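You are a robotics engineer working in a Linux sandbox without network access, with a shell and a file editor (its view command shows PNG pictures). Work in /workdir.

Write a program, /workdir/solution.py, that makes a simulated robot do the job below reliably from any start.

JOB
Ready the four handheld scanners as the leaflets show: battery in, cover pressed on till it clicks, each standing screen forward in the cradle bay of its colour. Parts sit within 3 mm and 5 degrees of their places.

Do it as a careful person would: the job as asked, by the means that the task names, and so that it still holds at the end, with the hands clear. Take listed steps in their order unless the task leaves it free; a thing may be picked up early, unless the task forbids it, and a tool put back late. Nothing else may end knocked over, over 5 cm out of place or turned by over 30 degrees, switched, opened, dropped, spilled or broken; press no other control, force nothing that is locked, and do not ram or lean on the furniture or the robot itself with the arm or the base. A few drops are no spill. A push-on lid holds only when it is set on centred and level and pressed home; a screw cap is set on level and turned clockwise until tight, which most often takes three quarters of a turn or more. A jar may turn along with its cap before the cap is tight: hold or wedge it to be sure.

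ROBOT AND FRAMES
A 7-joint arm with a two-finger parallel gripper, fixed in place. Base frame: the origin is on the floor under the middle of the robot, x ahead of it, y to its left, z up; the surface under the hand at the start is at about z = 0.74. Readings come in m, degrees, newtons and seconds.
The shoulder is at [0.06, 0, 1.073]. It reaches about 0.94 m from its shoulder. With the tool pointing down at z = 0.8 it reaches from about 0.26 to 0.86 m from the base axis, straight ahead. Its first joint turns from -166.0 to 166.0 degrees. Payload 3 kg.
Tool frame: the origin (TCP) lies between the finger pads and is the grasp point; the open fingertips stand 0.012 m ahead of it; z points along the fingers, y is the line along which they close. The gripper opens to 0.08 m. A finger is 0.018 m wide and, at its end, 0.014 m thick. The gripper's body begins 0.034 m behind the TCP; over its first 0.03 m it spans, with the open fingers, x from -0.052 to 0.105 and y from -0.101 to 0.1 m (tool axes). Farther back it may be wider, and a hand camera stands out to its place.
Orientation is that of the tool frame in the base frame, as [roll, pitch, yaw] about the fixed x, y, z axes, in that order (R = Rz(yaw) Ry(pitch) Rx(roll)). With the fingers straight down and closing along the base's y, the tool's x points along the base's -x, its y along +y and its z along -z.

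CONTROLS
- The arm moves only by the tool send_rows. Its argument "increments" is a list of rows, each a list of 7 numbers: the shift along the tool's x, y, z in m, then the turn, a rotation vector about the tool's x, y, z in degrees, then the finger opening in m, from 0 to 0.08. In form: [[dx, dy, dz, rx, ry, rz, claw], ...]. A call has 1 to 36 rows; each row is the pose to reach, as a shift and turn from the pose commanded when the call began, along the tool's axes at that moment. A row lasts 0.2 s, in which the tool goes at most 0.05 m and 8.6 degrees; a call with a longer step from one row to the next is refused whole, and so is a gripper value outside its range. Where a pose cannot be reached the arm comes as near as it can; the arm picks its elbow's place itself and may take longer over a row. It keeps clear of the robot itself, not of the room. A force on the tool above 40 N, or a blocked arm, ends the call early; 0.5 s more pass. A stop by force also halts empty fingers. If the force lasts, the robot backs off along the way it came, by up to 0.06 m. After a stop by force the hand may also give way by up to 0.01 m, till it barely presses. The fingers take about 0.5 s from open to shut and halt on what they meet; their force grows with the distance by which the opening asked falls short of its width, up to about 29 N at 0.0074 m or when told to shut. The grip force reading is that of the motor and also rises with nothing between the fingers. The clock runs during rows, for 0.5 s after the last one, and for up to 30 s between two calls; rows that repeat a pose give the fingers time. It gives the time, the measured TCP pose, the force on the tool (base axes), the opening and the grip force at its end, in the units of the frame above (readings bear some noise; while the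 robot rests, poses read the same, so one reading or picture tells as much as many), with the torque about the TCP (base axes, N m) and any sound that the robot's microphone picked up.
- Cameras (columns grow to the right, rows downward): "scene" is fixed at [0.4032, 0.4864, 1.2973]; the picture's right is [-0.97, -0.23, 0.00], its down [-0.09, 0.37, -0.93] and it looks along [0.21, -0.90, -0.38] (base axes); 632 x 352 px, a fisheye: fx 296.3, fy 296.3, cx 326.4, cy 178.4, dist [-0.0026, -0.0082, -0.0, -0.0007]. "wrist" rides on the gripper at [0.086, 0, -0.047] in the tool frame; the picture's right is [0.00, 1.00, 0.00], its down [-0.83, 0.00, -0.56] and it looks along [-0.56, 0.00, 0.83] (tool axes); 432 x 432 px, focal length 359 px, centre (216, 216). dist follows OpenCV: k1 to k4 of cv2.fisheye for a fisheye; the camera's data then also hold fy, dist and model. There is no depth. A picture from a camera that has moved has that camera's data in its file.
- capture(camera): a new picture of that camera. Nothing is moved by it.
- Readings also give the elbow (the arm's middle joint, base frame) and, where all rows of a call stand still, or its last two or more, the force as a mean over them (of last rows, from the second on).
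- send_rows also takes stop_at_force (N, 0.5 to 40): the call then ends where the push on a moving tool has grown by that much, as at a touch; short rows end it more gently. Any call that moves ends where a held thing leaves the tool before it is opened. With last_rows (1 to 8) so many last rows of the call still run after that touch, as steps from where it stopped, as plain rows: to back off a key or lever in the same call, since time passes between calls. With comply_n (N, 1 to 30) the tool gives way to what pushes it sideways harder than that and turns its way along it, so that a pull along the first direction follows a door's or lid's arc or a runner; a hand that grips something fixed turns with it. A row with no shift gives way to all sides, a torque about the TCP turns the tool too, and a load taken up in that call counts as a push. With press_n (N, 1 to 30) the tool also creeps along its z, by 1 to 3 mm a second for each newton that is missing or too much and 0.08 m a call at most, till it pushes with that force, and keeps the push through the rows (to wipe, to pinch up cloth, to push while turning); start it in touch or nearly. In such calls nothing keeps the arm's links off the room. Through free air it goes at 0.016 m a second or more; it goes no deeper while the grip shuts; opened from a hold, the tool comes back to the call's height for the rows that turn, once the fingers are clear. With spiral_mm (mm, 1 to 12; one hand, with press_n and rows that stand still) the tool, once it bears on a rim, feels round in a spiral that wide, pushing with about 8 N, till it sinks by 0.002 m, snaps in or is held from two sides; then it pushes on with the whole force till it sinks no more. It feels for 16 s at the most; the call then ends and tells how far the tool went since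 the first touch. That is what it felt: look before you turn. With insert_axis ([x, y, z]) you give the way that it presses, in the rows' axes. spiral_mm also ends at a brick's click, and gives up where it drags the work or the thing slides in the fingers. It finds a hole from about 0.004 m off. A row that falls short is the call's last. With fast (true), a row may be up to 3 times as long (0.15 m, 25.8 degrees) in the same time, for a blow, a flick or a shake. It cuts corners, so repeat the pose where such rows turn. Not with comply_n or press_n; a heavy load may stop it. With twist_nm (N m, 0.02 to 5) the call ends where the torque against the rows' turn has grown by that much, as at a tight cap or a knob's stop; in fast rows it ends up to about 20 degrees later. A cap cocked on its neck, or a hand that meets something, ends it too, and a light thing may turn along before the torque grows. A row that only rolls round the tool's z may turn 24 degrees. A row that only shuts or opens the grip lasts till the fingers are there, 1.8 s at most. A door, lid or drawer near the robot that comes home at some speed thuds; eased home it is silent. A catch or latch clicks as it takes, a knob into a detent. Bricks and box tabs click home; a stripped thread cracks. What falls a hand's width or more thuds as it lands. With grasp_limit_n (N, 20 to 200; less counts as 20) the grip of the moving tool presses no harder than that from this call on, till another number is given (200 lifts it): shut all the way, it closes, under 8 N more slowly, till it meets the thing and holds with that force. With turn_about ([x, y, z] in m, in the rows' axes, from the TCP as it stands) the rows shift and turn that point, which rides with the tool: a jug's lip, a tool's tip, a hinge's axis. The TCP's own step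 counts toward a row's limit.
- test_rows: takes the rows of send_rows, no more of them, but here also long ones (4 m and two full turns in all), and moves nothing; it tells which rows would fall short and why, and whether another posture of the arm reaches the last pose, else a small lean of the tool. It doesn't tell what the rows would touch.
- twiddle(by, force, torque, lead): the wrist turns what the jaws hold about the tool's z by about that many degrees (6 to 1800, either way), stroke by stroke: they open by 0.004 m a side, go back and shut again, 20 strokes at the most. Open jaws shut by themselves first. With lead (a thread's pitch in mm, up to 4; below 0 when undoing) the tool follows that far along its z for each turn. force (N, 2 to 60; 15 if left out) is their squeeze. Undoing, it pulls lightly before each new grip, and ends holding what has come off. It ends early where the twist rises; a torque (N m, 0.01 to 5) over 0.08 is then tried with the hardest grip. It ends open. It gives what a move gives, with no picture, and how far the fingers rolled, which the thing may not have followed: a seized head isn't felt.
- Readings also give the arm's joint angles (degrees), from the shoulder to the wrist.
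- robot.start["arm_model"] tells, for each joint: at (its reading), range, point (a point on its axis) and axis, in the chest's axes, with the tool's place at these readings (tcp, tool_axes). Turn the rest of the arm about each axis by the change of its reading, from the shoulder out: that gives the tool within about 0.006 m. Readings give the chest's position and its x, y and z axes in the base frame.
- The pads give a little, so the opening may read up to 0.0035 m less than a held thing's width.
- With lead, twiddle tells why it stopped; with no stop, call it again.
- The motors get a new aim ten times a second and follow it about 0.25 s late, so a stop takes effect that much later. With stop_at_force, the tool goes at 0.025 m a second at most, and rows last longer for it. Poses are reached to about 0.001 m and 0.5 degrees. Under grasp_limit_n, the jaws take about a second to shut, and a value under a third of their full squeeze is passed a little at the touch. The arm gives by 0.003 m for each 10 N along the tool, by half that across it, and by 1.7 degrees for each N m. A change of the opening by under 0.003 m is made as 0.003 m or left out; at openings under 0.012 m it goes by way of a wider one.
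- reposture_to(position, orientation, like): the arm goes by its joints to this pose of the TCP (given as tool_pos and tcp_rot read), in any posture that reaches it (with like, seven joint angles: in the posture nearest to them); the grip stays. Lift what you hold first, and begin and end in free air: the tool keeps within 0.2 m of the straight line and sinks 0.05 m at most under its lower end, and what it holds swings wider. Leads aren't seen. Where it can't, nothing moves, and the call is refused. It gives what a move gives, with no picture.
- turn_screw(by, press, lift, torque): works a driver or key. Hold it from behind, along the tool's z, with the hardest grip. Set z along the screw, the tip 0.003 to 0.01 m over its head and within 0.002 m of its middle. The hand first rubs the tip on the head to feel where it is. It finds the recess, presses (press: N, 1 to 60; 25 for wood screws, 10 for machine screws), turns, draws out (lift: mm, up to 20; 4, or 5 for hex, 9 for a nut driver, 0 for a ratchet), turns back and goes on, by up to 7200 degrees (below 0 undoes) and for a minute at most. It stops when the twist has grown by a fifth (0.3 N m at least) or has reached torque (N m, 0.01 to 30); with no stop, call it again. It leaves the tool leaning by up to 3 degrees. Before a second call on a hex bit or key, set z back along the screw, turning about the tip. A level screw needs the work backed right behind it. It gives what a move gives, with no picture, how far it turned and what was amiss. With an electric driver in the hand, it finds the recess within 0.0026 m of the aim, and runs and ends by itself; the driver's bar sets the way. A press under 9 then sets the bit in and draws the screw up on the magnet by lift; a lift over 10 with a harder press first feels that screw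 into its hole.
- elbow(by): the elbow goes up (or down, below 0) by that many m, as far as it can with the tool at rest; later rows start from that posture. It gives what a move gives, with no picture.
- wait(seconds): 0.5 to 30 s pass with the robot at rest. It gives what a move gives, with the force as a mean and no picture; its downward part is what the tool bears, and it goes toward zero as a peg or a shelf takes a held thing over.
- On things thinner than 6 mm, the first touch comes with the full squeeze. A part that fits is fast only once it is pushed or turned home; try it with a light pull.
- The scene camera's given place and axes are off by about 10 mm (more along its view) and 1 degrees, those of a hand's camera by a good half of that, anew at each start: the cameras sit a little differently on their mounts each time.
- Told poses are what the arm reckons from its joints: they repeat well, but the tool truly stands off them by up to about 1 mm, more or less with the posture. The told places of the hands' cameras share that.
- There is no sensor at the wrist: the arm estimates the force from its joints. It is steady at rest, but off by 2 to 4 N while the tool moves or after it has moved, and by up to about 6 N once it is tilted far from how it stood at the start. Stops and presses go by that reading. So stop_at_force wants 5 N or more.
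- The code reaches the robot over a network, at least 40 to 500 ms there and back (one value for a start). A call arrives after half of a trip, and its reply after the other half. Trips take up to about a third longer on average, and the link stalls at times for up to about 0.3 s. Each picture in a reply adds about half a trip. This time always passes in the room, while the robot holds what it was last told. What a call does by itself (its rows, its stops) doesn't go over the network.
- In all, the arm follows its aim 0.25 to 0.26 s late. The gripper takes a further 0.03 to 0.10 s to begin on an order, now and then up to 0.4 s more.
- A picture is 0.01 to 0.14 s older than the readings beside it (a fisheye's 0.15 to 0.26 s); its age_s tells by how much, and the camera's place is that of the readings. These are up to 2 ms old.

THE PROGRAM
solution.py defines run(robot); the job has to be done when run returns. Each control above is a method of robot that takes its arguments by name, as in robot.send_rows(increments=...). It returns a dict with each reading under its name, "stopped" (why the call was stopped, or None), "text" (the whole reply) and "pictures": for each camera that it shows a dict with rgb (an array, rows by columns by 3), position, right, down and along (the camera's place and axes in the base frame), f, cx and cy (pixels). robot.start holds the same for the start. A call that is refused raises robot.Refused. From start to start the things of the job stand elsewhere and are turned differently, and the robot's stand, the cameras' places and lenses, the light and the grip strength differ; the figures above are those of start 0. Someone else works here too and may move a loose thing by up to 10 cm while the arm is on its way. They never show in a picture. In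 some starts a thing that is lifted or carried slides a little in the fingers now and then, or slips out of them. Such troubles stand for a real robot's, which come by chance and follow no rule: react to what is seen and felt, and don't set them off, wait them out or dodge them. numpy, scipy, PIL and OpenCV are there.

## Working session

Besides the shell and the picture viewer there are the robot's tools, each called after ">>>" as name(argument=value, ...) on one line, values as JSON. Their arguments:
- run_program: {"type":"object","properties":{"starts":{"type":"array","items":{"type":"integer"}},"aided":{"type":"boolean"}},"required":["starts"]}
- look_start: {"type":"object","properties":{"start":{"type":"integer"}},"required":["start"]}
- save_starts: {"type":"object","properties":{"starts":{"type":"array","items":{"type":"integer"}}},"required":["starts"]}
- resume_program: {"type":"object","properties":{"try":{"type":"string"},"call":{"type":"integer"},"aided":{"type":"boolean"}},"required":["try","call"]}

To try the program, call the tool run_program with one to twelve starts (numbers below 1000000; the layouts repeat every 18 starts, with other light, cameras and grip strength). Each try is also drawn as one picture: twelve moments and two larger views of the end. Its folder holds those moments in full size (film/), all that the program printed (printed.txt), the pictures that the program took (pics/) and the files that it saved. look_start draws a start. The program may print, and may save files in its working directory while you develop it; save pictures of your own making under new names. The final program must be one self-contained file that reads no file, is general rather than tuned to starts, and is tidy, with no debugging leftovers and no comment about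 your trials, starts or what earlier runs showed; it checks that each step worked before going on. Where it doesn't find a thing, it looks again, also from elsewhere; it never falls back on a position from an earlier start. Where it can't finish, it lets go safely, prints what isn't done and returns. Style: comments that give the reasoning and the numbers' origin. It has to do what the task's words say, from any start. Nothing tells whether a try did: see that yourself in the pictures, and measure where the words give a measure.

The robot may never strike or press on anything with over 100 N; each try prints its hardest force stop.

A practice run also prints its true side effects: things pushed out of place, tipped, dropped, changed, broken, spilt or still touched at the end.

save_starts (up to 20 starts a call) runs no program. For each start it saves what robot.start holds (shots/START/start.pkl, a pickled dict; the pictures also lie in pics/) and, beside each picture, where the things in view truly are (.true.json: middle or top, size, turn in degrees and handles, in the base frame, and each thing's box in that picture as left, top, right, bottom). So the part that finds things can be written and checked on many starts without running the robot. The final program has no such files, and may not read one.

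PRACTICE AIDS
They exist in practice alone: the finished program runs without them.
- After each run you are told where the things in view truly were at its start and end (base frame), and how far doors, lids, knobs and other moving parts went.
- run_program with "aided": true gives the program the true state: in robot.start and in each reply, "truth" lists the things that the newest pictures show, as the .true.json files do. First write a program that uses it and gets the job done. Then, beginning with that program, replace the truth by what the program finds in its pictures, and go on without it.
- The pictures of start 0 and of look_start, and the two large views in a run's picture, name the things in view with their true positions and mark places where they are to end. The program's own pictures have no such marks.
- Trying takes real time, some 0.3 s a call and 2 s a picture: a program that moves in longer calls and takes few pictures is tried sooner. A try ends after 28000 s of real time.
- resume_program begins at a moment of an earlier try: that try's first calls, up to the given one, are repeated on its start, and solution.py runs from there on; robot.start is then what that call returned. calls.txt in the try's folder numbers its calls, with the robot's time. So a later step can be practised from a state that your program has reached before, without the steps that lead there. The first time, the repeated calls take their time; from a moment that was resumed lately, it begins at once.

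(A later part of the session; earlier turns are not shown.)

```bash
            self.travel(above)
            view = self.look()
            self.measure_hold(view)
            self.bench.absorb([view])
        self.travel(above)
        self.lower(raised(patch[1], -0.002))
        self.let_go()
        thing.pose = resting(thing, level(thing.pose), self.camera.table)

    def shift(self, thing, suits):
        """Move a thing that is too far, hemmed in or turned the wrong way to a better place."""
        self.take(thing, lambda: self.plan.any_grip(thing))
        self.set_down(suits)

    # ---- battery and cover

    def fetch(self, kind):
        """Take a loose part by the plain grip, moving it within reach first if need be."""
        plan = self.plan
        parts = sorted(self.bench.loose(kind), key=lambda part: polar(aim_of(part.pose))[0])
        part = next((part for part in parts if plan.plain_grip(part)), None)
        if part is None:
            part = next((part for part in parts if plan.any_grip(part)), None)
            if part is None:
                raise Setback(f"no {kind} can be reached")
            self.shift(part, lambda pose: plan.plain_grip(part, pose))
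        self.take(part, lambda: plan.plain_grip(part))
        return part

    def measure_scanner(self, view, scanner, boxes):
        """Measure a scanner from close by. Its height is left free, as the arm's own is 1 mm off."""
        pose, match = refine(view, scanner, scanner.pose, self.camera.lying,
                             self.bench.boxes([scanner]) + boxes)
        if match.quality < GOOD:
            scanner.lost = True
            raise Setback(f"the {scanner.name} is no longer where it was")
        scanner.pose = pose

    def line_up(self, scanner, part):
        """Hover over the seat, and steer by pictures that show both the part and the scanner."""
        heights = [0.04, 0.017]                  # the lower leaves 8 mm under the part
        for looks in range(5):
            aim = self.plan.seat_aim(scanner, part.kind, self.in_hand)
            if aim is None:
                raise Setback(f"the {scanner.name} cannot be reached")
            if looks >= 2 and self.arm.miss(raised(aim, heights[1])) < 0.0015:
                break
            hover = raised(aim, heights[min(looks, 1)])
            if looks:
                self.move([hover], step=0.02)
            else:
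                self.travel(hover)
            view = self.look()
            if not self.measure_hold(view):
                raise Setback(f"the {part.name} cannot be made out in the fingers")
            slid = inv(self.grip.in_hand) @ self.in_hand
            if angle(slid[:3, 2], Z) > 6 or abs(slid[0, 3]) > 0.01 or abs(slid[2, 3]) > 0.004:
                raise Setback(f"the {part.name} has slid in the fingers")
            self.measure_scanner(view, scanner, view.held)
        self.settle(raised(aim, heights[1]), 0.0004)
        return aim

    def fit(self, scanner, kind):
        """Put a battery into a scanner, or click a cover onto it, and see that it sits."""
        plan = self.plan
        nominal = inv(tool_pose([0, 0, 0.01, 0, 0]))
        if plan.seat_aim(scanner, kind, nominal) is None:
            self.shift(scanner, lambda pose: plan.pivot_grip(scanner, pose, self.full_row(scanner)))
        part = self.fetch(kind)
        for _ in range(3):
            aim = self.line_up(scanner, part)
            # A part that has caught on the rim stays 8 mm up; a cover rests 1.5 mm up till pressed.
            high = self.lower(raised(aim, -0.002), step=0.003) - 0.002
            if high < 0.0045:
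                break
            self.move([raised(self.arm.aim, 0.02)], step=0.01)
        else:
            raise Setback(f"the {kind} does not go onto the {scanner.name}")
        if kind == "cover" and not self.click():
            self.move([raised(self.arm.aim, CRUISE)], step=0.01)
            raise Setback(f"the cover does not click on the {scanner.name}")
        self.let_go()
        self.bench.parts.remove(part)
        self.check_seat(scanner, part)

    def click(self):
        """Press the held cover, harder each time, till its catch is heard."""
        for force in (0, 16, 23, 30):
            if force:
                self.arm.send([self.arm.aim] * 7, press_n=force)
            if any(sound in self.arm.reply["text"] for sound in ("snap", "click")):
                return True
        return False

    def check_seat(self, scanner, part):
        view = self.look()
        self.measure_scanner(view, scanner, part.boxes(scanner.pose @ SEAT[part.kind], 0.001))
        seat = scanner.pose @ SEAT[part.kind]
        pose, match = refine(view, part, seat, (0.002, 0.002, 0.002, 2, 2, 2),
                             [(scanner.pose, scanner.half - 0.0005)])
        if match.quality < 0.5 or gap(pose, seat) > 0.003 or angle(pose[:3, 2], Z) > 5:
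            raise Setback(f"the {part.kind} does not sit right on the {scanner.name}")
        scanner.fitted.append(part.kind)
        scanner.redraw()

    # ---- the cradle

    def full_row(self, scanner):
        """The boxes that the other scanners will fill once they stand in their bays."""
        return [box for other in self.bench.scanners if other is not scanner
                for box in other.boxes(self.bench.berth(other))]

    def make_way(self, scanner):
        """Move a scanner if it cannot be raised where it lies, now or when the others stand."""
        def suits(pose):
            return self.plan.pivot_grip(scanner, pose, self.full_row(scanner))

        if not suits(scanner.pose):
            self.shift(scanner, suits)

    def pinch(self, force):
        """Hold the scanner just tightly enough to bear it, so that it can swing between the pads."""
        short = 0.002                            # of its width: about 8 N
        for _ in range(4):
            self.arm.grip(self.grip.width - short)
            got = self.arm.reply["finger_force"]
            if abs(got - force) < 2.5:
                return
            short += np.clip((force - got) / 4000, -0.001, 0.001)     # about 4 N a millimetre
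            self.arm.grip(self.grip.width + 0.004)   # the fingers take no step under 3 mm

    def raise_up(self, scanner):
        """Take a scanner near its head and let it swing down till it is in line with the fingers."""
        grip = self.reach_for(scanner, lambda: self.plan.pivot_grip(scanner))
        self.close_on(scanner, grip)
        self.arm.grip(grip.width + 0.004)
        self.pinch(8)
        way = self.plan.swing(scanner, grip)
        self.arm.send([aim for a, b in zip([self.arm.aim, *way], way)
                       for aim in between(a, b, 0.012, 4)] + [way[-1]] * 2)
        self.check_hold()
        self.arm.grip(0)
        # It swings about the pads' edge, which leaves it 10 mm off their middle and 7 mm lower.
        self.in_hand = frame((0.0095, 0, PIVOT_X + 0.007), -self.plan.dock_pitch(scanner) * Y)
        self.in_hand[:3, :3] = self.in_hand[:3, :3] @ np.transpose([-Z, -Y, -X])
        if not self.measure_hold(self.look()):
            raise Setback(f"the {scanner.name} cannot be made out in the fingers")

    def dock(self, scanner):
        """Stand a scanner in its bay, and see that it stands right."""
        bench, cradle = self.bench, self.bench.cradle
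        self.make_way(scanner)
        self.raise_up(scanner)
        hover = BAY_MOUTH - BAY_FLOOR + 0.012
        for _ in range(3):
            for looks in range(4):
                aim = aim_for(bench.berth(scanner), self.in_hand)
                if self.plan.room([aim, raised(aim, hover)], self.arm.opening, bench.boxes()) < 0:
                    raise Setback(f"the {scanner.name} hangs at the wrong angle for its bay")
                if looks and self.arm.miss(raised(aim, hover)) < 0.002:
                    break
                self.travel(raised(aim, hover))
                view = self.look()
                self.measure_hold(view)
                pose, match = refine(view, cradle, cradle.pose, (0.002, 0.002, 0, 0, 0, 0.2),
                                     bench.boxes([cradle]) + view.held)
                if match.quality > GOOD and len(match.points) > 30:
                    cradle.pose = pose
            self.settle(raised(aim, hover), 0.0006)
            if self.lower(raised(aim, -0.003), force=10, step=0.004) < 0.007:
                break
            self.move([raised(aim, hover)], step=0.01)
        else:
            raise Setback(f"the {scanner.name} does not go into its bay")
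        self.let_go()
        self.check_berth(scanner, self.look())

    def check_berth(self, scanner, view):
        berth = self.bench.berth(scanner)
        pose, match = refine(view, scanner, berth, (0.003, 0.003, 0.003, 3, 3, 3),
                             self.bench.boxes([scanner], -0.001))
        scanner.docked = (match.quality > 0.5 and gap(pose, berth) < 0.003
                          and angle(pose[:3, 0], Z) < 5)
        scanner.pose, scanner.lost = pose, match.quality <= 0.5
        if not scanner.docked:
            raise Setback(f"the {scanner.name} does not stand right in its bay")

    # ---- the whole

    def recover(self):
        """After a setback: get clear, put down what is held, and find what has gone astray."""
        self.arm.follow([raised(self.arm.aim, max(0, self.camera.table + 0.1 - self.arm.aim[2]))],
                        step=0.02)
        self.check_hold()
        if self.held:
            self.set_down()
        places = [thing.pose[:3, 3] for thing in self.bench.scanners
                  if thing.lost and thing.pose is not None]
        self.seek(places or [self.arm.aim[:3]])

    def attempt(self, step, *arguments):
        """Carry out a step, recovering from setbacks. Tells whether it was done."""
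        for tries in range(TRIES):
            try:
                if tries:
                    self.recover()
                if not any(isinstance(thing, Thing) and thing.lost for thing in arguments):
                    step(*arguments)
                    return True
            except Setback as setback:
                print(f"Setback: {setback}.")
        return False

    def work(self):
        scanners = self.bench.scanners
        self.get_bearings()
        self.attempt(self.seek)
        for kind, before in (("battery", []), ("cover", ["battery"])):
            for scanner in scanners:
                if scanner.fitted == before:
                    self.attempt(self.fit, scanner, kind)
        ready = [scanner for scanner in scanners if "cover" in scanner.fitted]
        for scanner in ready:
            self.attempt(self.make_way, scanner)
        for scanner in ready:
            self.attempt(self.dock, scanner)

    def report(self):
        for scanner in self.bench.scanners:
            undone = [f"no {kind}" for kind in SEAT if kind not in scanner.fitted]
            undone += [] if scanner.docked else ["not in its bay"]
            if undone:
                print(f"Not done: the {scanner.name} ({', '.join(undone)}).")


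def run(robot):
    job = Job(robot)
    try:
        job.work()
        job.travel(from_polar(0.45, polar(job.arm.aim)[1], job.camera.table + 0.25), 0.01)
    except Setback as setback:
        print(f"Stopped: {setback}.")
    job.report()
E
sed -i 's/^from functools/from collections import namedtuple\nfrom functools/' src/p1_head.py
cat > dev.py <<'E'

# ===== development logging =====
import pickle as _pk, time as _tm, os as _os
_LOG=open('log.txt','w'); _T={'truth':{},'n':0,'calls':0,'cpu':_tm.process_time()}
def L(*a):
    _LOG.write(' '.join(str(x) for x in a).replace('np.float64','')+'\n'); _LOG.flush()
def _r(x,k=1,m=1000): return np.round(np.array(x,float)*m,k).tolist()
def _show(T): return _r(T[:3,3]),_r(Rotation.from_matrix(T[:3,:3]).as_euler('xyz',degrees=True),1,1)
_STD=('time','tool_pos','tcp_rot','wrist_force','moment','opening','finger_force','joint angles','elbow','chest position','chest axes',"joints allow a turn about the tool's z of")
class _R:
    def __init__(s,r): s._r=r; s.start=r.start; s.Refused=r.Refused
    def __getattr__(s,n):
        def f(**k):
            rep=getattr(s._r,n)(**k); _T['calls']+=1
            if n=='capture': _T['cap']=rep
            else:
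                extra=[l for l in rep['text'].split('\n') if l.split(':')[0] not in _STD]
                L('   c%d'%_T['calls'],n[:4],len(k.get('increments',[])),{a:b for a,b in k.items() if a!='increments'} or '','t',rep['time'],_r(rep['tool_pos']),'F',rep['wrist_force'],'o',rep['opening'],rep['finger_force'],'q',np.round(rep['joint angles']).astype(int).tolist(),extra or '')
            return rep
        return f
_look=Job.look
def look(s):
    v=_look(s); _T['n']+=1; cap=_T['cap']
    cap['last']={k:x for k,x in s.arm.reply.items() if k not in('pictures','truth')}
    cap['state']=dict(camera=dict(vars(s.camera)),held=s.held and s.held.name,in_hand=s.in_hand,things=[(t.kind,t.colour,t.pose,list(t.fitted),t.lost,t.docked) for t in [s.bench.cradle,*s.bench.scanners,*s.bench.parts]])
    _pk.dump(cap,open('v%03d.pkl'%_T['n'],'wb')); L('  LOOK v%03d'%_T['n'],'c%d'%_T['calls']); return v
Job.look=look
def _truth(pose):
    ts=_T['cap'].get('truth') or []
    if not ts: return ''
    t=min(ts,key=lambda t:np.linalg.norm(pose[:3,3]-t['centre'])); return 'T',t['name'][:9],_r(pose[:3,3]-t['centre']),t.get('yaw'),t.get('tilt')
_refine=refine
def refine(view,thing,start,leeway,*a,**k):
    p,m=_refine(view,thing,start,leeway,*a,**k)
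    import sys
    who=sys._getframe(1).f_code.co_name
    if who not in('search','<listcomp>') and not (who=='contradicted' and m.quality>0.85 and gap(p,start)<0.003):
        L('    fit',who,thing.name,'q %.2f seen %.2f'%(m.quality,m.seen),'d',_show(inv(start)@p),_truth(p))
    return p,m
def _wrap(cls,name,after=None):
    f=getattr(cls,name)
    def g(s,*a,**k):
        L(name.upper(),*[x.name if isinstance(x,Thing) else x for x in a if isinstance(x,(Thing,str))],'cpu %.0f'%(_tm.process_time()-_T['cpu']))
        try: r=f(s,*a,**k)
        except Setback as e:
            if not getattr(e,'told',0): L('!! SETBACK',e); e.told=1
            raise
        if after: L('  ->',name,after(s,r))
        return r
    setattr(cls,name,g)
for _n in('fit','fetch','shift','set_down','dock','raise_up','recover','check_seat','check_berth','line_up'): _wrap(Job,_n)
_wrap(Job,'calibrate',lambda s,r:(_show(s.camera.error),s.camera.table))
_wrap(Job,'get_bearings',lambda s,r:(s.bench.missing(),_show(s.bench.cradle.pose),s.bench.bays))
_wrap(Job,'seek',lambda s,r:s.bench.missing())
_wrap(Job,'reach_for',lambda s,r:(_r(polar(r.aim),3,1),r.opening,r.width))
_wrap(Job,'measure_hold',lambda s,r:(r,_show(s.in_hand),_show(inv(s.grip.in_hand)@s.in_hand)))
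_lower=Job.lower
def lower(s,aim,*a,**k):
    r=_lower(s,aim,*a,**k); L('  -> lower',_r(s.arm.aim[:3]-aim[:3]),_r([wrap(s.arm.aim[3]-aim[3]),s.arm.aim[4]-aim[4]],2,1)); return r
Job.lower=lower
_run=run
def run(robot):
    _run(_R(robot)); L('END cpu %.0f'%(_tm.process_time()-_T['cpu']))
E
cat > mk.sh <<'E'
cd /workdir; cat src/p[0-9]*.py > core.py
if [ "$1" = final ]; then cp core.py solution.py; else cat core.py dev.py $1 > solution.py; fi
python3 -m py_compile solution.py; wc -l solution.py
E
sh mk.sh
cat > t5.py <<'E'
from off import *
from types import SimpleNamespace as NS
for Ly in range(18):
    t0=time.time()
    B=pickle.load(open(f'tmp/bench{Ly}.pkl','rb')); B.parts=[p for p in B.parts if p.pose[1,3]>-0.6]; az=bearing(B.cradle.pose[:3,3]); arm=NS(aim=from_polar(0.45,az,0.9),opening=0.08,claw=0.08); P=Planner(B,arm); o=[]
    def g(x): return 'NONE' if x is None else 'r%.2f t%d p%d w%d o%d'%(*polar(x.aim)[[0,3,4]],x.width*1000,x.opening*1000)
    for p in B.parts:
        if not P.plain_grip(p): o.append(p.kind[0]+':'+g(P.any_grip(p)))
    for s in B.scanners:
        if not s.lost and P.seat_aim(s,'cover',inv(tool_pose([0,0,0.01,0,0]))) is None: o.append('SEAT '+s.colour+':'+g(P.any_grip(s)))
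    B.parts=[]
    for s in B.scanners:
        row=[b for x in B.scanners if x is not s for b in x.boxes(B.berth(x))]
        if not s.lost and not P.pivot_grip(s,None,row): o.append('PIV '+s.colour+':'+g(P.any_grip(s)))
    print(Ly,'%.0fs'%(time.time()-t0),' | '.join(o))
E
python3 t2.py | cut -c1-70 | grep -v "miss \[\] fp \[\]"; python3 t5.py
```

```text
1561 solution.py
27 t=7 err [9 1] miss [] fp [('cover', [1.115, 0.064], 423, 40)] feet 
30 t=7 err [5 1] miss ['cover'] fp [] feet [13, 17, 6, 7, 6, 5, 6, 5, 
32 t=7 err [12  1] miss ['green scanner'] fp [] feet [16, 14, 9, 8, 6,
33 t=7 err [7 1] miss ['cover'] fp [] feet [17, 20, 10, 10, 7, 5, 5, 5
0 0s c:r0.77 t-16 p10 w66 o80 | PIV red:r0.71 t33 p0 w55 o69
1 0s b:r0.77 t-46 p10 w58 o72 | c:r0.82 t-9 p10 w66 o80 | c:r0.74 t-37 p-10 w46 o60 | PIV red:r0.60 t-22 p0 w55 o69
2 0s b:r0.80 t-28 p10 w38 o52 | c:r0.70 t-16 p10 w66 o80 | PIV white:r0.73 t79 p0 w55 o69
3 0s b:r0.84 t20 p18 w38 o52 | PIV green:r0.61 t-1 p0 w55 o69 | PIV white:r0.57 t74 p0 w55 o69
4 0s SEAT red:r0.77 t-1 p0 w55 o69 | PIV red:r0.77 t-1 p0 w55 o69
5 0s b:r0.83 t185 p-18 w58 o72 | c:r0.84 t192 p-18 w66 o80 | PIV red:r0.60 t-29 p0 w55 o69 | PIV green:r0.66 t-10 p0 w55 o69
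6 0s PIV yellow:r0.56 t-6 p0 w55 o69 | PIV green:r0.55 t-12 p0 w55 o69
7 0s b:r0.84 t-16 p18 w58 o72 | c:r0.83 t38 p18 w66 o80 | c:r0.79 t46 p10 w46 o60 | PIV yellow:r0.53 t2 p0 w55 o69 | PIV green:r0.64 t8 p0 w55 o69
8 0s 
9 0s b:r0.78 t-61 p0 w58 o72 | b:r0.87 t149 p-40 w58 o72 | c:NONE
10 1s b:r0.82 t-61 p18 w58 o72 | c:r0.76 t53 p10 w66 o80 | PIV red:r0.56 t41 p0 w55 o69
11 0s b:r0.78 t-25 p0 w58 o72 | c:r0.75 t-1 p-10 w46 o60 | PIV yellow:r0.58 t7 p0 w55 o60 | PIV green:r0.58 t12 p0 w55 o60
12 0s b:r0.80 t-65 p18 w38 o52 | PIV green:r0.66 t-2 p0 w55 o69
13 0s b:r0.79 t-20 p0 w38 o52 | b:r0.75 t-53 p10 w58 o72 | c:r0.82 t7 p10 w66 o80 | c:r0.74 t36 p10 w46 o60 | PIV white:r0.41 t20 p0 w55 o69
14 0s b:r0.83 t165 p-18 w58 o72
15 0s PIV yellow:r0.54 t-4 p0 w55 o60 | PIV white:r0.46 t-11 p0 w55 o69
16 0s b:r0.83 t25 p18 w38 o52 | PIV yellow:r0.59 t1 p0 w55 o69 | PIV green:r0.54 t18 p0 w55 o69
17 0s PIV red:r0.47 t58 p0 w55 o69
```

```bash
cd /workdir; ls; wc -l src/*.py dev.py; cat mk.sh; cat src/p1_head.py src/p2_things.py
```

```text
__pycache__
core.py
dev.py
e1.py
e2.py
e3.py
e4.py
e5.py
e6.py
e7.py
e8.py
g1.py
g2.py
g3.py
g4.py
geo.py
lib0.py
mk.sh
off.py
pics
plot.py
runs
sheet.py
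shots
solution.py
src
st1.py
start0
t1.py
t2.py
t3.py
t4.py
t5.py
tmp
view.py
   87 src/p1_head.py
  125 src/p2_things.py
  249 src/p3_see.py
   82 src/p4_find.py
  148 src/p5_arm.py
  145 src/p6_bench.py
  178 src/p7_plan.py
  484 src/p8_job.py
   63 dev.py
 1561 total
cd /workdir; cat src/p[0-9]*.py > core.py
if [ "$1" = final ]; then cp core.py solution.py; else cat core.py dev.py $1 > solution.py; fi
python3 -m py_compile solution.py; wc -l solution.py
"""Ready four handheld scanners: battery in, cover clicked on, upright in the bay of their colour.

All seeing is done with the wrist camera. Things are found by their colour and then measured by
fitting their known outlines to the picture's edges. Lengths are in m, angles in degrees.
"""
from collections import namedtuple
from functools import cached_property
from itertools import product

import cv2
import numpy as np
from scipy.ndimage import gaussian_filter1d, minimum_filter1d
from scipy.optimize import linear_sum_assignment
from scipy.spatial.transform import Rotation

# ------------------------------------------------------------------------------------ geometry

X, Y, Z = np.eye(3)


def frame(place=(0, 0, 0), turn=(0, 0, 0)):
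    """The 4 x 4 pose with this origin and this rotation vector."""
    pose = np.eye(4)
    pose[:3, :3] = cv2.Rodrigues(np.radians(np.array(turn, float)))[0]
    pose[:3, 3] = place
    return pose


def inv(pose):
    return np.linalg.inv(pose)


def carry(pose, points):
    return points @ pose[:3, :3].T + pose[:3, 3]


def bearing(vector):
    return np.degrees(np.arctan2(vector[1], vector[0]))


def angle(u, v):
    return np.degrees(np.arccos(np.clip(u @ v, -1, 1)))


def wrap(degrees, low=-180):
    return (degrees - low) % 360 + low


def gap(a, b):
    """How far apart the origins of two poses are."""
    return np.linalg.norm(a[:3, 3] - b[:3, 3])


def ramp(value, zero, one):
    return np.clip((value - zero) / (one - zero), 0, 1)


def grid(*axes):
    return np.array(list(product(*axes)), float)


def nudge(pose, twist, axes):
    """The pose shifted along and turned about the given axes, round its own origin."""
    moved = frame(turn=axes @ twist[3:]) @ pose
    moved[:3, 3] = pose[:3, 3] + axes @ twist[:3]
    return moved


def box_distance(points, box):
    """Distance of each point from a box (pose, half sizes); below zero inside it."""
    beyond = np.abs(carry(inv(box[0]), points)) - box[1]
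    return np.linalg.norm(np.maximum(beyond, 0), axis=1) + np.minimum(beyond.max(1), 0)


def hidden(eye, points, boxes):
    """Which points are behind or in one of the boxes, seen from the eye."""
    behind = np.zeros(len(points), bool)
    for pose, half in boxes:
        back = inv(pose)
        start = carry(back, eye)
        way = carry(back, points) - start + 1e-12
        low, high = (-half - start) / way, (half - start) / way
        enter, leave = np.minimum(low, high).max(1), np.maximum(low, high).min(1)
        behind |= (enter < leave) & (enter < 1) & (leave > 0)
    return behind


# -------------------------------------------------------------------------------------- things
# The sizes were measured on the things themselves, by fitting these outlines to close pictures
# from several sides. A thing's origin is its middle. A scanner's x points to its black head and
# its z out of its back, where the battery goes.

COLOURS = ("yellow", "red", "green", "white")
HALF = {"scanner": np.array([0.0748, 0.0277, 0.012]),
        "battery": np.array([0.029, 0.019, 0.0085]),
        "cover": np.array([0.033, 0.023, 0.0065])}
ROUNDING = {"scanner": 0.0038, "battery": 0.002, "cover": 0.0024}
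HEAD_X = 0.062                                   # where the black head begins
WELL_X, WELL_HALF = 0.0037, (0.02975, 0.01975)   # the battery well: 0.75 mm of play a side
GLASS_X, GLASS_HALF = -0.007, (0.0635, 0.0235)   # screen and keys, on the front
# The battery stands 9 mm proud of its 8 mm deep well; the cover sits over it on the back.
SEAT = {"battery": frame((WELL_X, 0, 0.0125)), "cover": frame((WELL_X, 0, 0.0185))}
# The cradle's origin is on the table under the middle of its row of bays; x points to its rear.
BAYS_Y = (0.132, 0.044, -0.044, -0.132)
BAY_FLOOR, BAY_MOUTH = 0.016, 0.046
CRADLE_BOXES = [(frame((0, 0, 0.023)), np.array([0.030, 0.176, 0.023])),
                (frame((-0.0085, 0, 0.008)), np.array([0.041, 0.182, 0.008])),
                (frame((0, 0, 0.004)), np.array([0.014, 0.205, 0.004]))]   # the bolted tabs
FLAT_LABEL, UPRIGHT_LABEL = (-0.0393, 0, 0.0161), (-0.0302, 0, 0.0313)

# An outline is an array of edge points. An edge between two faces (normals a and b) counts only
# where it is a silhouette. A painted edge lies on face a, and b leads out of the colour.
EDGE = np.dtype([("at", float, 3), ("along", float, 3), ("a", float, 3), ("b", float, 3),
                 ("radius", float), ("painted", bool), ("colour", "U6")])


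def edge(middle, half_way, a, b, colour, radius=0.0, painted=False):
    """Points about 4 mm apart on the edge that runs half_way to either side of the middle."""
    length = np.linalg.norm(half_way)
    count = max(3, round(length / 0.002))
    return np.array([(middle + step * half_way, half_way / length, a, b, radius, painted, colour)
                     for step in np.linspace(-1, 1, count + 2)[1:-1]], EDGE)


def box_outline(half, radius, colour, middle=(0, 0, 0)):
    core = np.diag(half - radius)
    return np.concatenate([
        edge(middle + s * core[i] + t * core[j], core[3 - i - j],
             s * np.eye(3)[i], t * np.eye(3)[j], colour, radius)
        for (i, j), s, t in product(((0, 1), (0, 2), (1, 2)), (-1, 1), (-1, 1))])


def rim(middle, u, v, face, colour, outward, painted=True):
    """A rectangle (half sides u, v) on a face: a patch of the colour, or an opening in it."""
    return np.concatenate([
        edge(middle + s * across, 0.92 * along, face,
             outward * s * across / np.linalg.norm(across), colour, painted=painted)
        for (across, along), s in product(((u, v), (v, u)), (-1, 1))])


def scanner_outline(colour, covered):
    half, radius = HALF["scanner"], ROUNDING["scanner"]
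    body = box_outline(half, radius, colour)
    body["colour"][body["at"][:, 0] > HEAD_X] = "black"
    glass = rim(GLASS_X * X - half[2] * Z, GLASS_HALF[0] * X, GLASS_HALF[1] * Y, -Z, colour, -1)
    pieces = [body, glass[glass["b"][:, 0] < 0.5]]     # its frame is too thin to see at the tail
    for (face, along), side in product(((Z, Y), (Y, Z)), (-1, 1)):
        pieces.append(edge(HEAD_X * X + side * half * face, (half - radius) * along, side * face,
                           X, colour, painted=True))
    if covered:
        pieces.append(box_outline(HALF["cover"], ROUNDING["cover"], "black", SEAT["cover"][:3, 3]))
    else:
        pieces.append(rim(WELL_X * X + half[2] * Z, WELL_HALF[0] * X, WELL_HALF[1] * Y, Z,
                          colour, -1, painted=False))
    return np.concatenate(pieces)


def cradle_outline():
    """The two colour labels in front of each bay, all brighter than the black cradle."""
    return np.concatenate([
        rim(y * Y + middle, height, 0.0261 * Y, face, "light", 1) for y in BAYS_Y
        for middle, height, face in ((FLAT_LABEL, 0.0066 * X, Z), (UPRIGHT_LABEL, 0.0116 * Z, -X))])


class Thing:
    """A scanner, a battery, a cover or the cradle, and what is known of it."""

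    def __init__(self, kind, colour=None, pose=None):
        self.kind, self.pose = kind, pose
        self.colour = colour or {"battery": "blue", "cover": "black", "cradle": "light"}[kind]
        self.half = HALF.get(kind)
        self.name = f"{colour} {kind}" if colour else kind
        self.fitted = []        # what a scanner has been given so far
        self.docked = self.held = False
        self.lost = pose is None   # not, or no longer, where its pose says
        self.redraw()

    def redraw(self):
        if self.kind == "scanner":
            self.outline = scanner_outline(self.colour, "cover" in self.fitted)
        elif self.kind == "cradle":
            self.outline = cradle_outline()
        else:
            self.outline = box_outline(self.half, ROUNDING[self.kind], self.colour)

    def boxes(self, pose=None, grow=0.0):
        pose = self.pose if pose is None else pose
        own = CRADLE_BOXES if self.kind == "cradle" else [(np.eye(4), self.half)]
        own = own + [(SEAT[part], HALF[part]) for part in self.fitted]
        return [(pose @ place, half + grow) for place, half in own]

    def silhouette(self, pose, eye):
        """The outline's points that show from the eye; b becomes the way out of the colour."""
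        points = self.outline.copy()
        eye = carry(inv(pose), eye)
        sight = eye - points["at"]
        a, b, painted = points["a"], points["b"], points["painted"]
        # A rounded edge shows where its surface normal is square to the line of sight.
        normal = np.cross(points["along"], sight)
        normal /= np.linalg.norm(normal, axis=1, keepdims=True)
        normal *= np.sign((normal * (a + b)).sum(1, keepdims=True))
        shows = np.where(painted, (a * sight).sum(1) > 0.2 * np.linalg.norm(sight, axis=1),
                         ((normal * a).sum(1) > 0) & ((normal * b).sum(1) > 0))
        points["at"] += points["radius"][:, None] * normal
        points["b"][~painted] = normal[~painted]
        points = points[shows]
        if self.fitted:
            # The boxes are shrunk so that their square corners do not hide the rounded edges.
            points = points[~hidden(eye, points["at"], self.boxes(np.eye(4), -0.0014))]
        return points
```

```bash
cd /workdir; cat src/p3_see.py src/p4_find.py
```

```text
# -------------------------------------------------------------------------------------- seeing

# Hue and saturation of each paint in the plane of log(red / green) and log(blue / green), with
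# the table's colour as the white balance. Shadows leave these ratios alone.
PAINTS = {"red": (-10, 1.2), "yellow": (-75, 1.4), "green": (-133, 0.8), "blue": (143, 0.7)}
CELL = 0.004                      # of the top-down maps, which span 1.1 m round the base
PLAN_AXIS = np.arange(-1.1, 1.1, CELL)
# How far a fit may be expected to move a thing: shifts, then turns. Zero holds it.
IN_HAND = (0.005, 0.001, 0.003, 1, 3, 1)     # tool axes: the pads fix y, and turns about x and z
ANYHOW = (0.01, 0.01, 0.01, 10, 10, 10)
GOOD = 0.7                        # the least quality of a fit that is believed


def table_colour(rgb):
    """The blue-grey table's colour in this light, and the share of the picture that has it."""
    pixels = cv2.GaussianBlur(rgb, (0, 0), 1.5)[::4, ::4].reshape(-1, 3)
    tint = np.log((pixels[:, ::2] + 2) / (pixels[:, 1:2] + 2))
    mode = np.array([-0.17, 0.06])                # its tint in neutral light
    for reach in (0.12, 0.08, 0.05):
        near = np.linalg.norm(tint - mode, axis=1) < reach
        if not near.any():
            return np.array([110.0, 130.0, 138.0]), 0.0
        mode = np.median(tint[near], axis=0)
    return np.median(pixels[near], axis=0), near.mean()


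class Camera:
    """What all pictures share: the mount's error and the table's colour and height."""

    def __init__(self):
        self.error = np.eye(4)
        self.doubt = 0.007        # of the camera's place, till it is calibrated
        self.white = None
        self.table = 0.74

    @property
    def lying(self):
        """The leeway of a thing on the table; its height is as doubtful as the camera's."""
        return 0.02, 0.02, self.doubt, 0, 0, 20


class View:
    """One wrist picture, with the hand's state at that moment."""

    def __init__(self, picture, tool, opening, camera, held=()):
        self.rgb = picture["rgb"].astype(np.float32)
        self.told = frame(picture["position"])
        axes = np.transpose([picture[name] for name in ("right", "down", "along")])
        self.told[:3, :3] = Rotation.from_matrix(axes).as_matrix()
        self.focal = picture["f"]
        self.centre = np.array([picture["cx"], picture["cy"]]) - 0.5   # pixel middles are whole
        self.tool, self.opening, self.camera = tool, opening, camera
        self.held = held          # boxes of what is in the hand
        self.maps = None

    @property
    def eye(self):
        return (self.told @ self.camera.error)[:3, 3]

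    def project(self, points, error=None):
        local = carry(inv(self.told @ (self.camera.error if error is None else error)), points)
        return self.centre + self.focal * local[..., :2] / np.maximum(local[..., 2:], 1e-3)

    def shows(self, points, boxes=()):
        """Which points are in the picture and not behind the fingers or the boxes."""
        pixels = self.project(points)
        inside = ((pixels > 3) & (pixels < np.array(self.rgb.shape[1::-1]) - 4)).all(1)
        half = np.array([0.011, 0.015, 0.027]) + self.camera.doubt
        fingers = [(self.tool @ frame((0, side * (self.opening / 2 + 0.016), -0.015)), half)
                   for side in (-1, 1)]
        return inside & ~hidden(self.eye, points, fingers + list(boxes))

    def layer(self, name):
        """A map that is about 1 higher on the named colour than on the table."""
        if self.maps is None:
            level = np.log((cv2.GaussianBlur(self.rgb, (0, 0), 1) + 2) / (self.camera.white + 2))
            level = level.astype(np.float32)
            a, b, light = level[..., 0] - level[..., 1], level[..., 2] - level[..., 1], level.max(2)
            saturation, hue = np.hypot(a, b), bearing((a, b))
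            self.maps = {paint: ramp(saturation, 0.3 * full, 0.7 * full)
                         * ramp(np.abs(wrap(hue - own)), 35, 18)
                         for paint, (own, full) in PAINTS.items()}
            # Black and white are both 0.2 warmer than the table; their brightness tells which.
            grey = ramp(a - b, 0.04, 0.17) * ramp(saturation, 0.5, 0.3)
            self.maps.update(white=0.7 * grey + 0.4 * light, black=0.6 * (grey - light),
                             light=light, table=ramp(saturation, 0.13, 0.07), rgb=self.rgb)
        return self.maps[name]

    def read(self, name, pixels):
        """A map's values at these pixels."""
        count = pixels.size // 2
        rows = np.resize(pixels.astype(np.float32), (count // 256 + 1, 256, 2))   # remap wants 2-D
        values = cv2.remap(self.layer(name), rows, None, cv2.INTER_LINEAR,
                           borderMode=cv2.BORDER_REPLICATE)
        depth = values.shape[2:]
        return values.reshape(-1, *depth)[:count].reshape(pixels.shape[:-1] + depth)

    def read_own(self, colours, pixels):
        """For each point (first axis), the map of that point's own colour."""
        values = np.zeros(pixels.shape[:-1], np.float32)
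        for colour in set(colours):
            values[colours == colour] = self.read(colour, pixels[colours == colour])
        return values

    @cached_property
    def from_above(self):
        """The map cells that show, 10 mm up at the things' mid height: indices, and pixels."""
        cells = np.stack(np.meshgrid(PLAN_AXIS, PLAN_AXIS, indexing="ij"), -1)
        near = np.linalg.norm(cells - self.eye[:2], axis=2) < 0.7
        points = np.c_[cells[near], np.full(near.sum(), self.camera.table + 0.01)]
        good = self.shows(points, self.held)
        return np.argwhere(near)[good], self.project(points[good])


def image_normals(view, pose, points):
    """Where outline points lie in the picture, and the unit normals out of their colour."""
    pixels, along, out = (view.project(carry(pose, points["at"] + 1e-4 * step))
                          for step in (0, points["along"], points["b"]))
    normal = (along - pixels)[:, ::-1] * [1, -1]
    normal *= np.sign((normal * (out - pixels)).sum(1, keepdims=True))
    return pixels, normal / (np.linalg.norm(normal, axis=1, keepdims=True) + 1e-12)


class Match:
    """The picture's edges that lie within reach (pixels) of a thing's outline at a pose."""

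    def __init__(self, view, thing, pose, reach, boxes=()):
        points = thing.silhouette(pose, view.eye)
        shows = view.shows(carry(pose, points["at"]), boxes)
        self.view, self.seen = view, shows.mean()
        self.points = points = points[shows]
        self.pixels, self.normal = image_normals(view, pose, points)
        self.offset = self.weight = np.zeros(len(points))
        self.found = self.pixels
        if not len(points):
            return
        steps = np.arange(-reach - 3, reach + 3.1, 0.5)
        across = self.pixels[:, None] + steps[:, None] * self.normal[:, None]
        sideways = self.normal[:, None, ::-1] * [1, -1]
        lines = [across + shift * sideways for shift in (-1.5, 0, 1.5)]
        rgb = np.mean([view.read("rgb", line) for line in lines], 0)
        colour = np.mean([view.read_own(points["colour"], line) for line in lines], 0)
        # The colour's fall from 2.5 px inside to 2.5 px outside says which edge is the thing's
        # own and not a shadow's; the steepest change of the picture says where exactly it is.
        slope = np.linalg.norm(gaussian_filter1d(rgb, 1.3, axis=1, order=1), axis=2)[:, 5:-5]
        fall = np.clip(colour[:, :-10] - colour[:, 10:], 0, 0.7)
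        steps, mid = steps[6:-6], slope[:, 1:-1]
        peak = (mid >= slope[:, :-2]) & (mid >= slope[:, 2:])
        merit = peak * np.sqrt(mid) * fall[:, 1:-1] ** 2 * np.exp(-0.5 * (steps / reach) ** 2)
        row, best = np.arange(len(points)), merit.argmax(1)
        before, top, after = (slope[row, best + k] for k in range(3))
        self.offset = steps[best] + 0.25 * (after - before) / (2 * top - before - after + 1e-6)
        self.weight = (merit[row, best] > 0) * ramp(fall[row, best + 1], 0.1, 0.3)
        self.offset = np.where(self.weight > 0, self.offset, 0)
        self.found = self.pixels + self.offset[:, None] * self.normal

    @property
    def quality(self):
        """The share of the showing outline that has its edge within about 1.5 px.

        The worse of the lengthwise and the crosswise edges counts double, or else a scanner that
        is shifted along itself or taken end for end would still seem to fit.
        """
        good = self.weight * ramp(np.abs(self.offset), 2.0, 1.0)
        lengthwise = np.abs(self.points["along"][:, 0]) > 0.5
        shares = [good[group].sum() / max(group.sum(), 5) for group in (lengthwise, ~lengthwise)]
        return (sum(shares) + min(shares)) / 3

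    def misfit(self, pose, error=None):
        pixels = self.view.project(carry(pose, self.points["at"]), error)
        return ((pixels - self.found) * self.normal).sum(1)


def least_misfit(misfit, weight, leeway, start, scale):
    """Robust Gauss-Newton steps; leeway is each value's expected distance from zero."""
    leeway, values = np.array(leeway, float), start.copy()
    units = np.diag(leeway)[leeway > 0]
    for _ in range(4):
        now = misfit(values)
        slopes = np.transpose([(misfit(values + 1e-3 * unit) - now) / 1e-3 for unit in units])
        trust = weight / (1 + (now / scale) ** 2)
        pull = slopes.T @ (trust * now) + values[leeway > 0] / leeway[leeway > 0]
        values -= np.linalg.solve((slopes.T * trust) @ slopes + np.eye(len(units)), pull) @ units
    return values


def refine(view, thing, start, leeway, boxes=(), axes=np.eye(3), reaches=(7, 4, 2.5, 2.5)):
    """Pull the outline onto the picture's edges. Gives the pose and its last match."""
    twist = np.zeros(6)
    for reach in reaches:
        match = Match(view, thing, nudge(start, twist, axes), reach, boxes)
        twist = least_misfit(lambda t: match.misfit(nudge(start, t, axes)), match.weight,
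                             leeway, twist, reach / 4)
    pose = nudge(start, twist, axes)
    return pose, Match(view, thing, pose, 2.5, boxes)


def search(view, thing, guesses, shifts, leeway, boxes=(), axes=np.eye(3), keep=3):
    """Try every guess at every shift for colour contrast along the outline; refine the best."""
    ranked = []
    for guess in guesses:
        points = thing.silhouette(guess, view.eye)
        at = carry(guess, points["at"])
        shows = view.shows(at, boxes)
        if shows.sum() < 12:
            continue
        normal = image_normals(view, guess, points[shows])[1][:, None]
        pixels = view.project(at[shows, None] + shifts)
        # 2.5 mm to either side of the edge spans the steps between the shifts.
        band = normal * max(2.5, 0.0025 * view.focal / np.linalg.norm(guess[:3, 3] - view.eye))
        inner, outer = (view.read_own(points["colour"][shows], pixels + s * band) for s in (-1, 1))
        score = np.clip(inner - outer, -0.2, 0.7).sum(0) / np.sqrt(shows.sum() * len(shows))
        ranked.append((score.max(), frame(shifts[score.argmax()]) @ guess))
    ranked.sort(key=lambda entry: -entry[0])
    fits = [refine(view, thing, pose, leeway, boxes, axes) for _, pose in ranked[:keep]]
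    return max(fits, key=lambda fit: fit[1].quality * fit[1].seen ** 0.3, default=(None, None))


def blobs(view, colour):
    """Middles (x, y) of the patches of a colour that have table round them, the widest first."""
    cells, pixels = view.from_above
    if not len(cells):
        return []
    corner = cells.min(0)
    cells = tuple((cells - corner).T)

    def mean(values, radius):
        sheet = np.zeros(np.max(cells, axis=1) + 1, np.float32)
        sheet[cells] = values
        disc = cv2.getStructuringElement(cv2.MORPH_ELLIPSE, (2 * round(radius / CELL) + 1,) * 2)
        return cv2.filter2D(sheet, -1, disc / disc.sum(), borderType=cv2.BORDER_CONSTANT)

    own, table = view.read(colour, pixels), view.read("table", pixels)
    # 16 mm fits within the narrowest patch, a battery; 60 mm reaches past any thing's side.
    around = mean(table, 0.06)
    contrast = mean(own, 0.016) - mean(own * table, 0.06) / (around + 1e-3) * mean(1, 0.016)
    height = cv2.GaussianBlur(np.clip(contrast, 0, 0.9), (0, 0), 0.008 / CELL)
    peaks = (height == cv2.dilate(height, np.ones((7, 7)))) & (contrast > 0.45) & (around > 0.12)
    return PLAN_AXIS[np.argwhere(peaks)[np.argsort(-height[peaks])] + corner]


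def table_round(match):
    """The share of a matched outline that has bare table just outside it."""
    outer = ~match.points["painted"] & (match.points["radius"] > 0)
    if not outer.any():
        return 0.0
    return match.view.read("table", (match.pixels + 5 * match.normal)[outer]).mean()


def table_shifts(count):
    return grid(*[np.arange(-count, count + 1) * 0.004] * 2, [0])


def resting(thing, pose, table):
    """The pose, raised or lowered so that the thing rests on the table."""
    lowest = min(carry(place, grid(*zip(-half, half)))[:, 2].min()
                 for place, half in thing.boxes(pose))
    return frame((table - lowest) * Z) @ pose


def spot(view, model, boxes):
    """Things like the model that lie on the table, as (merit, pose).

    Nothing is sought behind the boxes, which are those of things already accounted for.
    """
    camera = view.camera
    # A scanner's widest patch of colour is its tail; the small parts look alike end for end.
    scanner = model.kind == "scanner"
    flat = resting(model, frame(0.05 * X * scanner), camera.table)
    found, taken = [], list(boxes)
    for x, y in blobs(view, model.colour):
        if hidden(view.eye, np.array([[x, y, camera.table + 0.01]]), taken)[0]:
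            continue
        guesses = [frame((x, y, 0), yaw * Z) @ flat
                   for yaw in (range(0, 360, 8) if scanner else range(0, 180, 12))]
        pose, match = search(view, model, guesses, table_shifts(3), camera.lying, taken)
        if match and match.quality > GOOD and match.seen > 0.65 and table_round(match) > 0.3:
            found.append((match.quality * match.seen, resting(model, pose, camera.table)))
            taken += model.boxes(pose)
    return found


def spot_cradle(view, cradle, boxes):
    """The best fit of the row of labels, taking each patch of paint for each of the bays."""
    table = view.camera.table
    patches = [(x, y, table) for colour in COLOURS[:3] for x, y in blobs(view, colour)
               if not hidden(view.eye, np.array([[x, y, table + 0.01]]), boxes)[0]]
    # The cradle faces the robot, give or take 40 degrees. Seen aslant, a bay's two labels make
    # one patch 28 mm in front of it.
    guesses = [frame(patch, (bearing(patch) + turn) * Z) @ frame((0.028, -y, 0))
               for patch, y, turn in product(patches[:4], BAYS_Y, range(-40, 41, 2))]
    return search(view, cradle, guesses, table_shifts(3), view.camera.lying, boxes, keep=5)


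def bay_colours(view, cradle):
    """For each colour, the y of the bay whose labels have it."""
    labels = grid([0], BAYS_Y, [0])[:, None] + np.concatenate(
        [label + grid([0], np.linspace(-0.018, 0.018, 5), [0])
         for label in (FLAT_LABEL, UPRIGHT_LABEL)])
    pixels = view.project(carry(cradle.pose, labels))
    shares = np.array([view.read(colour, pixels).mean(1) for colour in COLOURS])
    return {COLOURS[row]: BAYS_Y[column]
            for row, column in zip(*linear_sum_assignment(shares, maximize=True))}


def calibrate(camera, thing, matches, boxes):
    """Find the camera's error, and the table's height, from matches of one thing from all round.

    Only the right error makes all views agree on where the thing lies. Tells whether they do.
    """
    start, values = thing.pose, np.zeros(12)
    leeway = (0.02, 0.02, 0.002, 0, 0, 10) + (0.007,) * 3 + (0.7,) * 3

    def misfit(trial):
        pose, error = nudge(start, trial[:6], np.eye(3)), frame(trial[6:9], trial[9:])
        return np.concatenate([match.misfit(pose, error) for match in matches])

    for scale in (10, 3, 1, 0.6, 0.5):
        weight = np.concatenate([match.weight for match in matches])
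        values = least_misfit(misfit, weight, leeway, values, scale)
        pose, camera.error = nudge(start, values[:6], np.eye(3)), frame(values[6:9], values[9:])
        if scale <= 1:
            matches = [Match(match.view, thing, pose, 3, boxes) for match in matches]
    if min(match.quality for match in matches) < GOOD:
        camera.error = np.eye(4)
        return False
    camera.table += values[2]
    camera.doubt = 0.002
    return True
```

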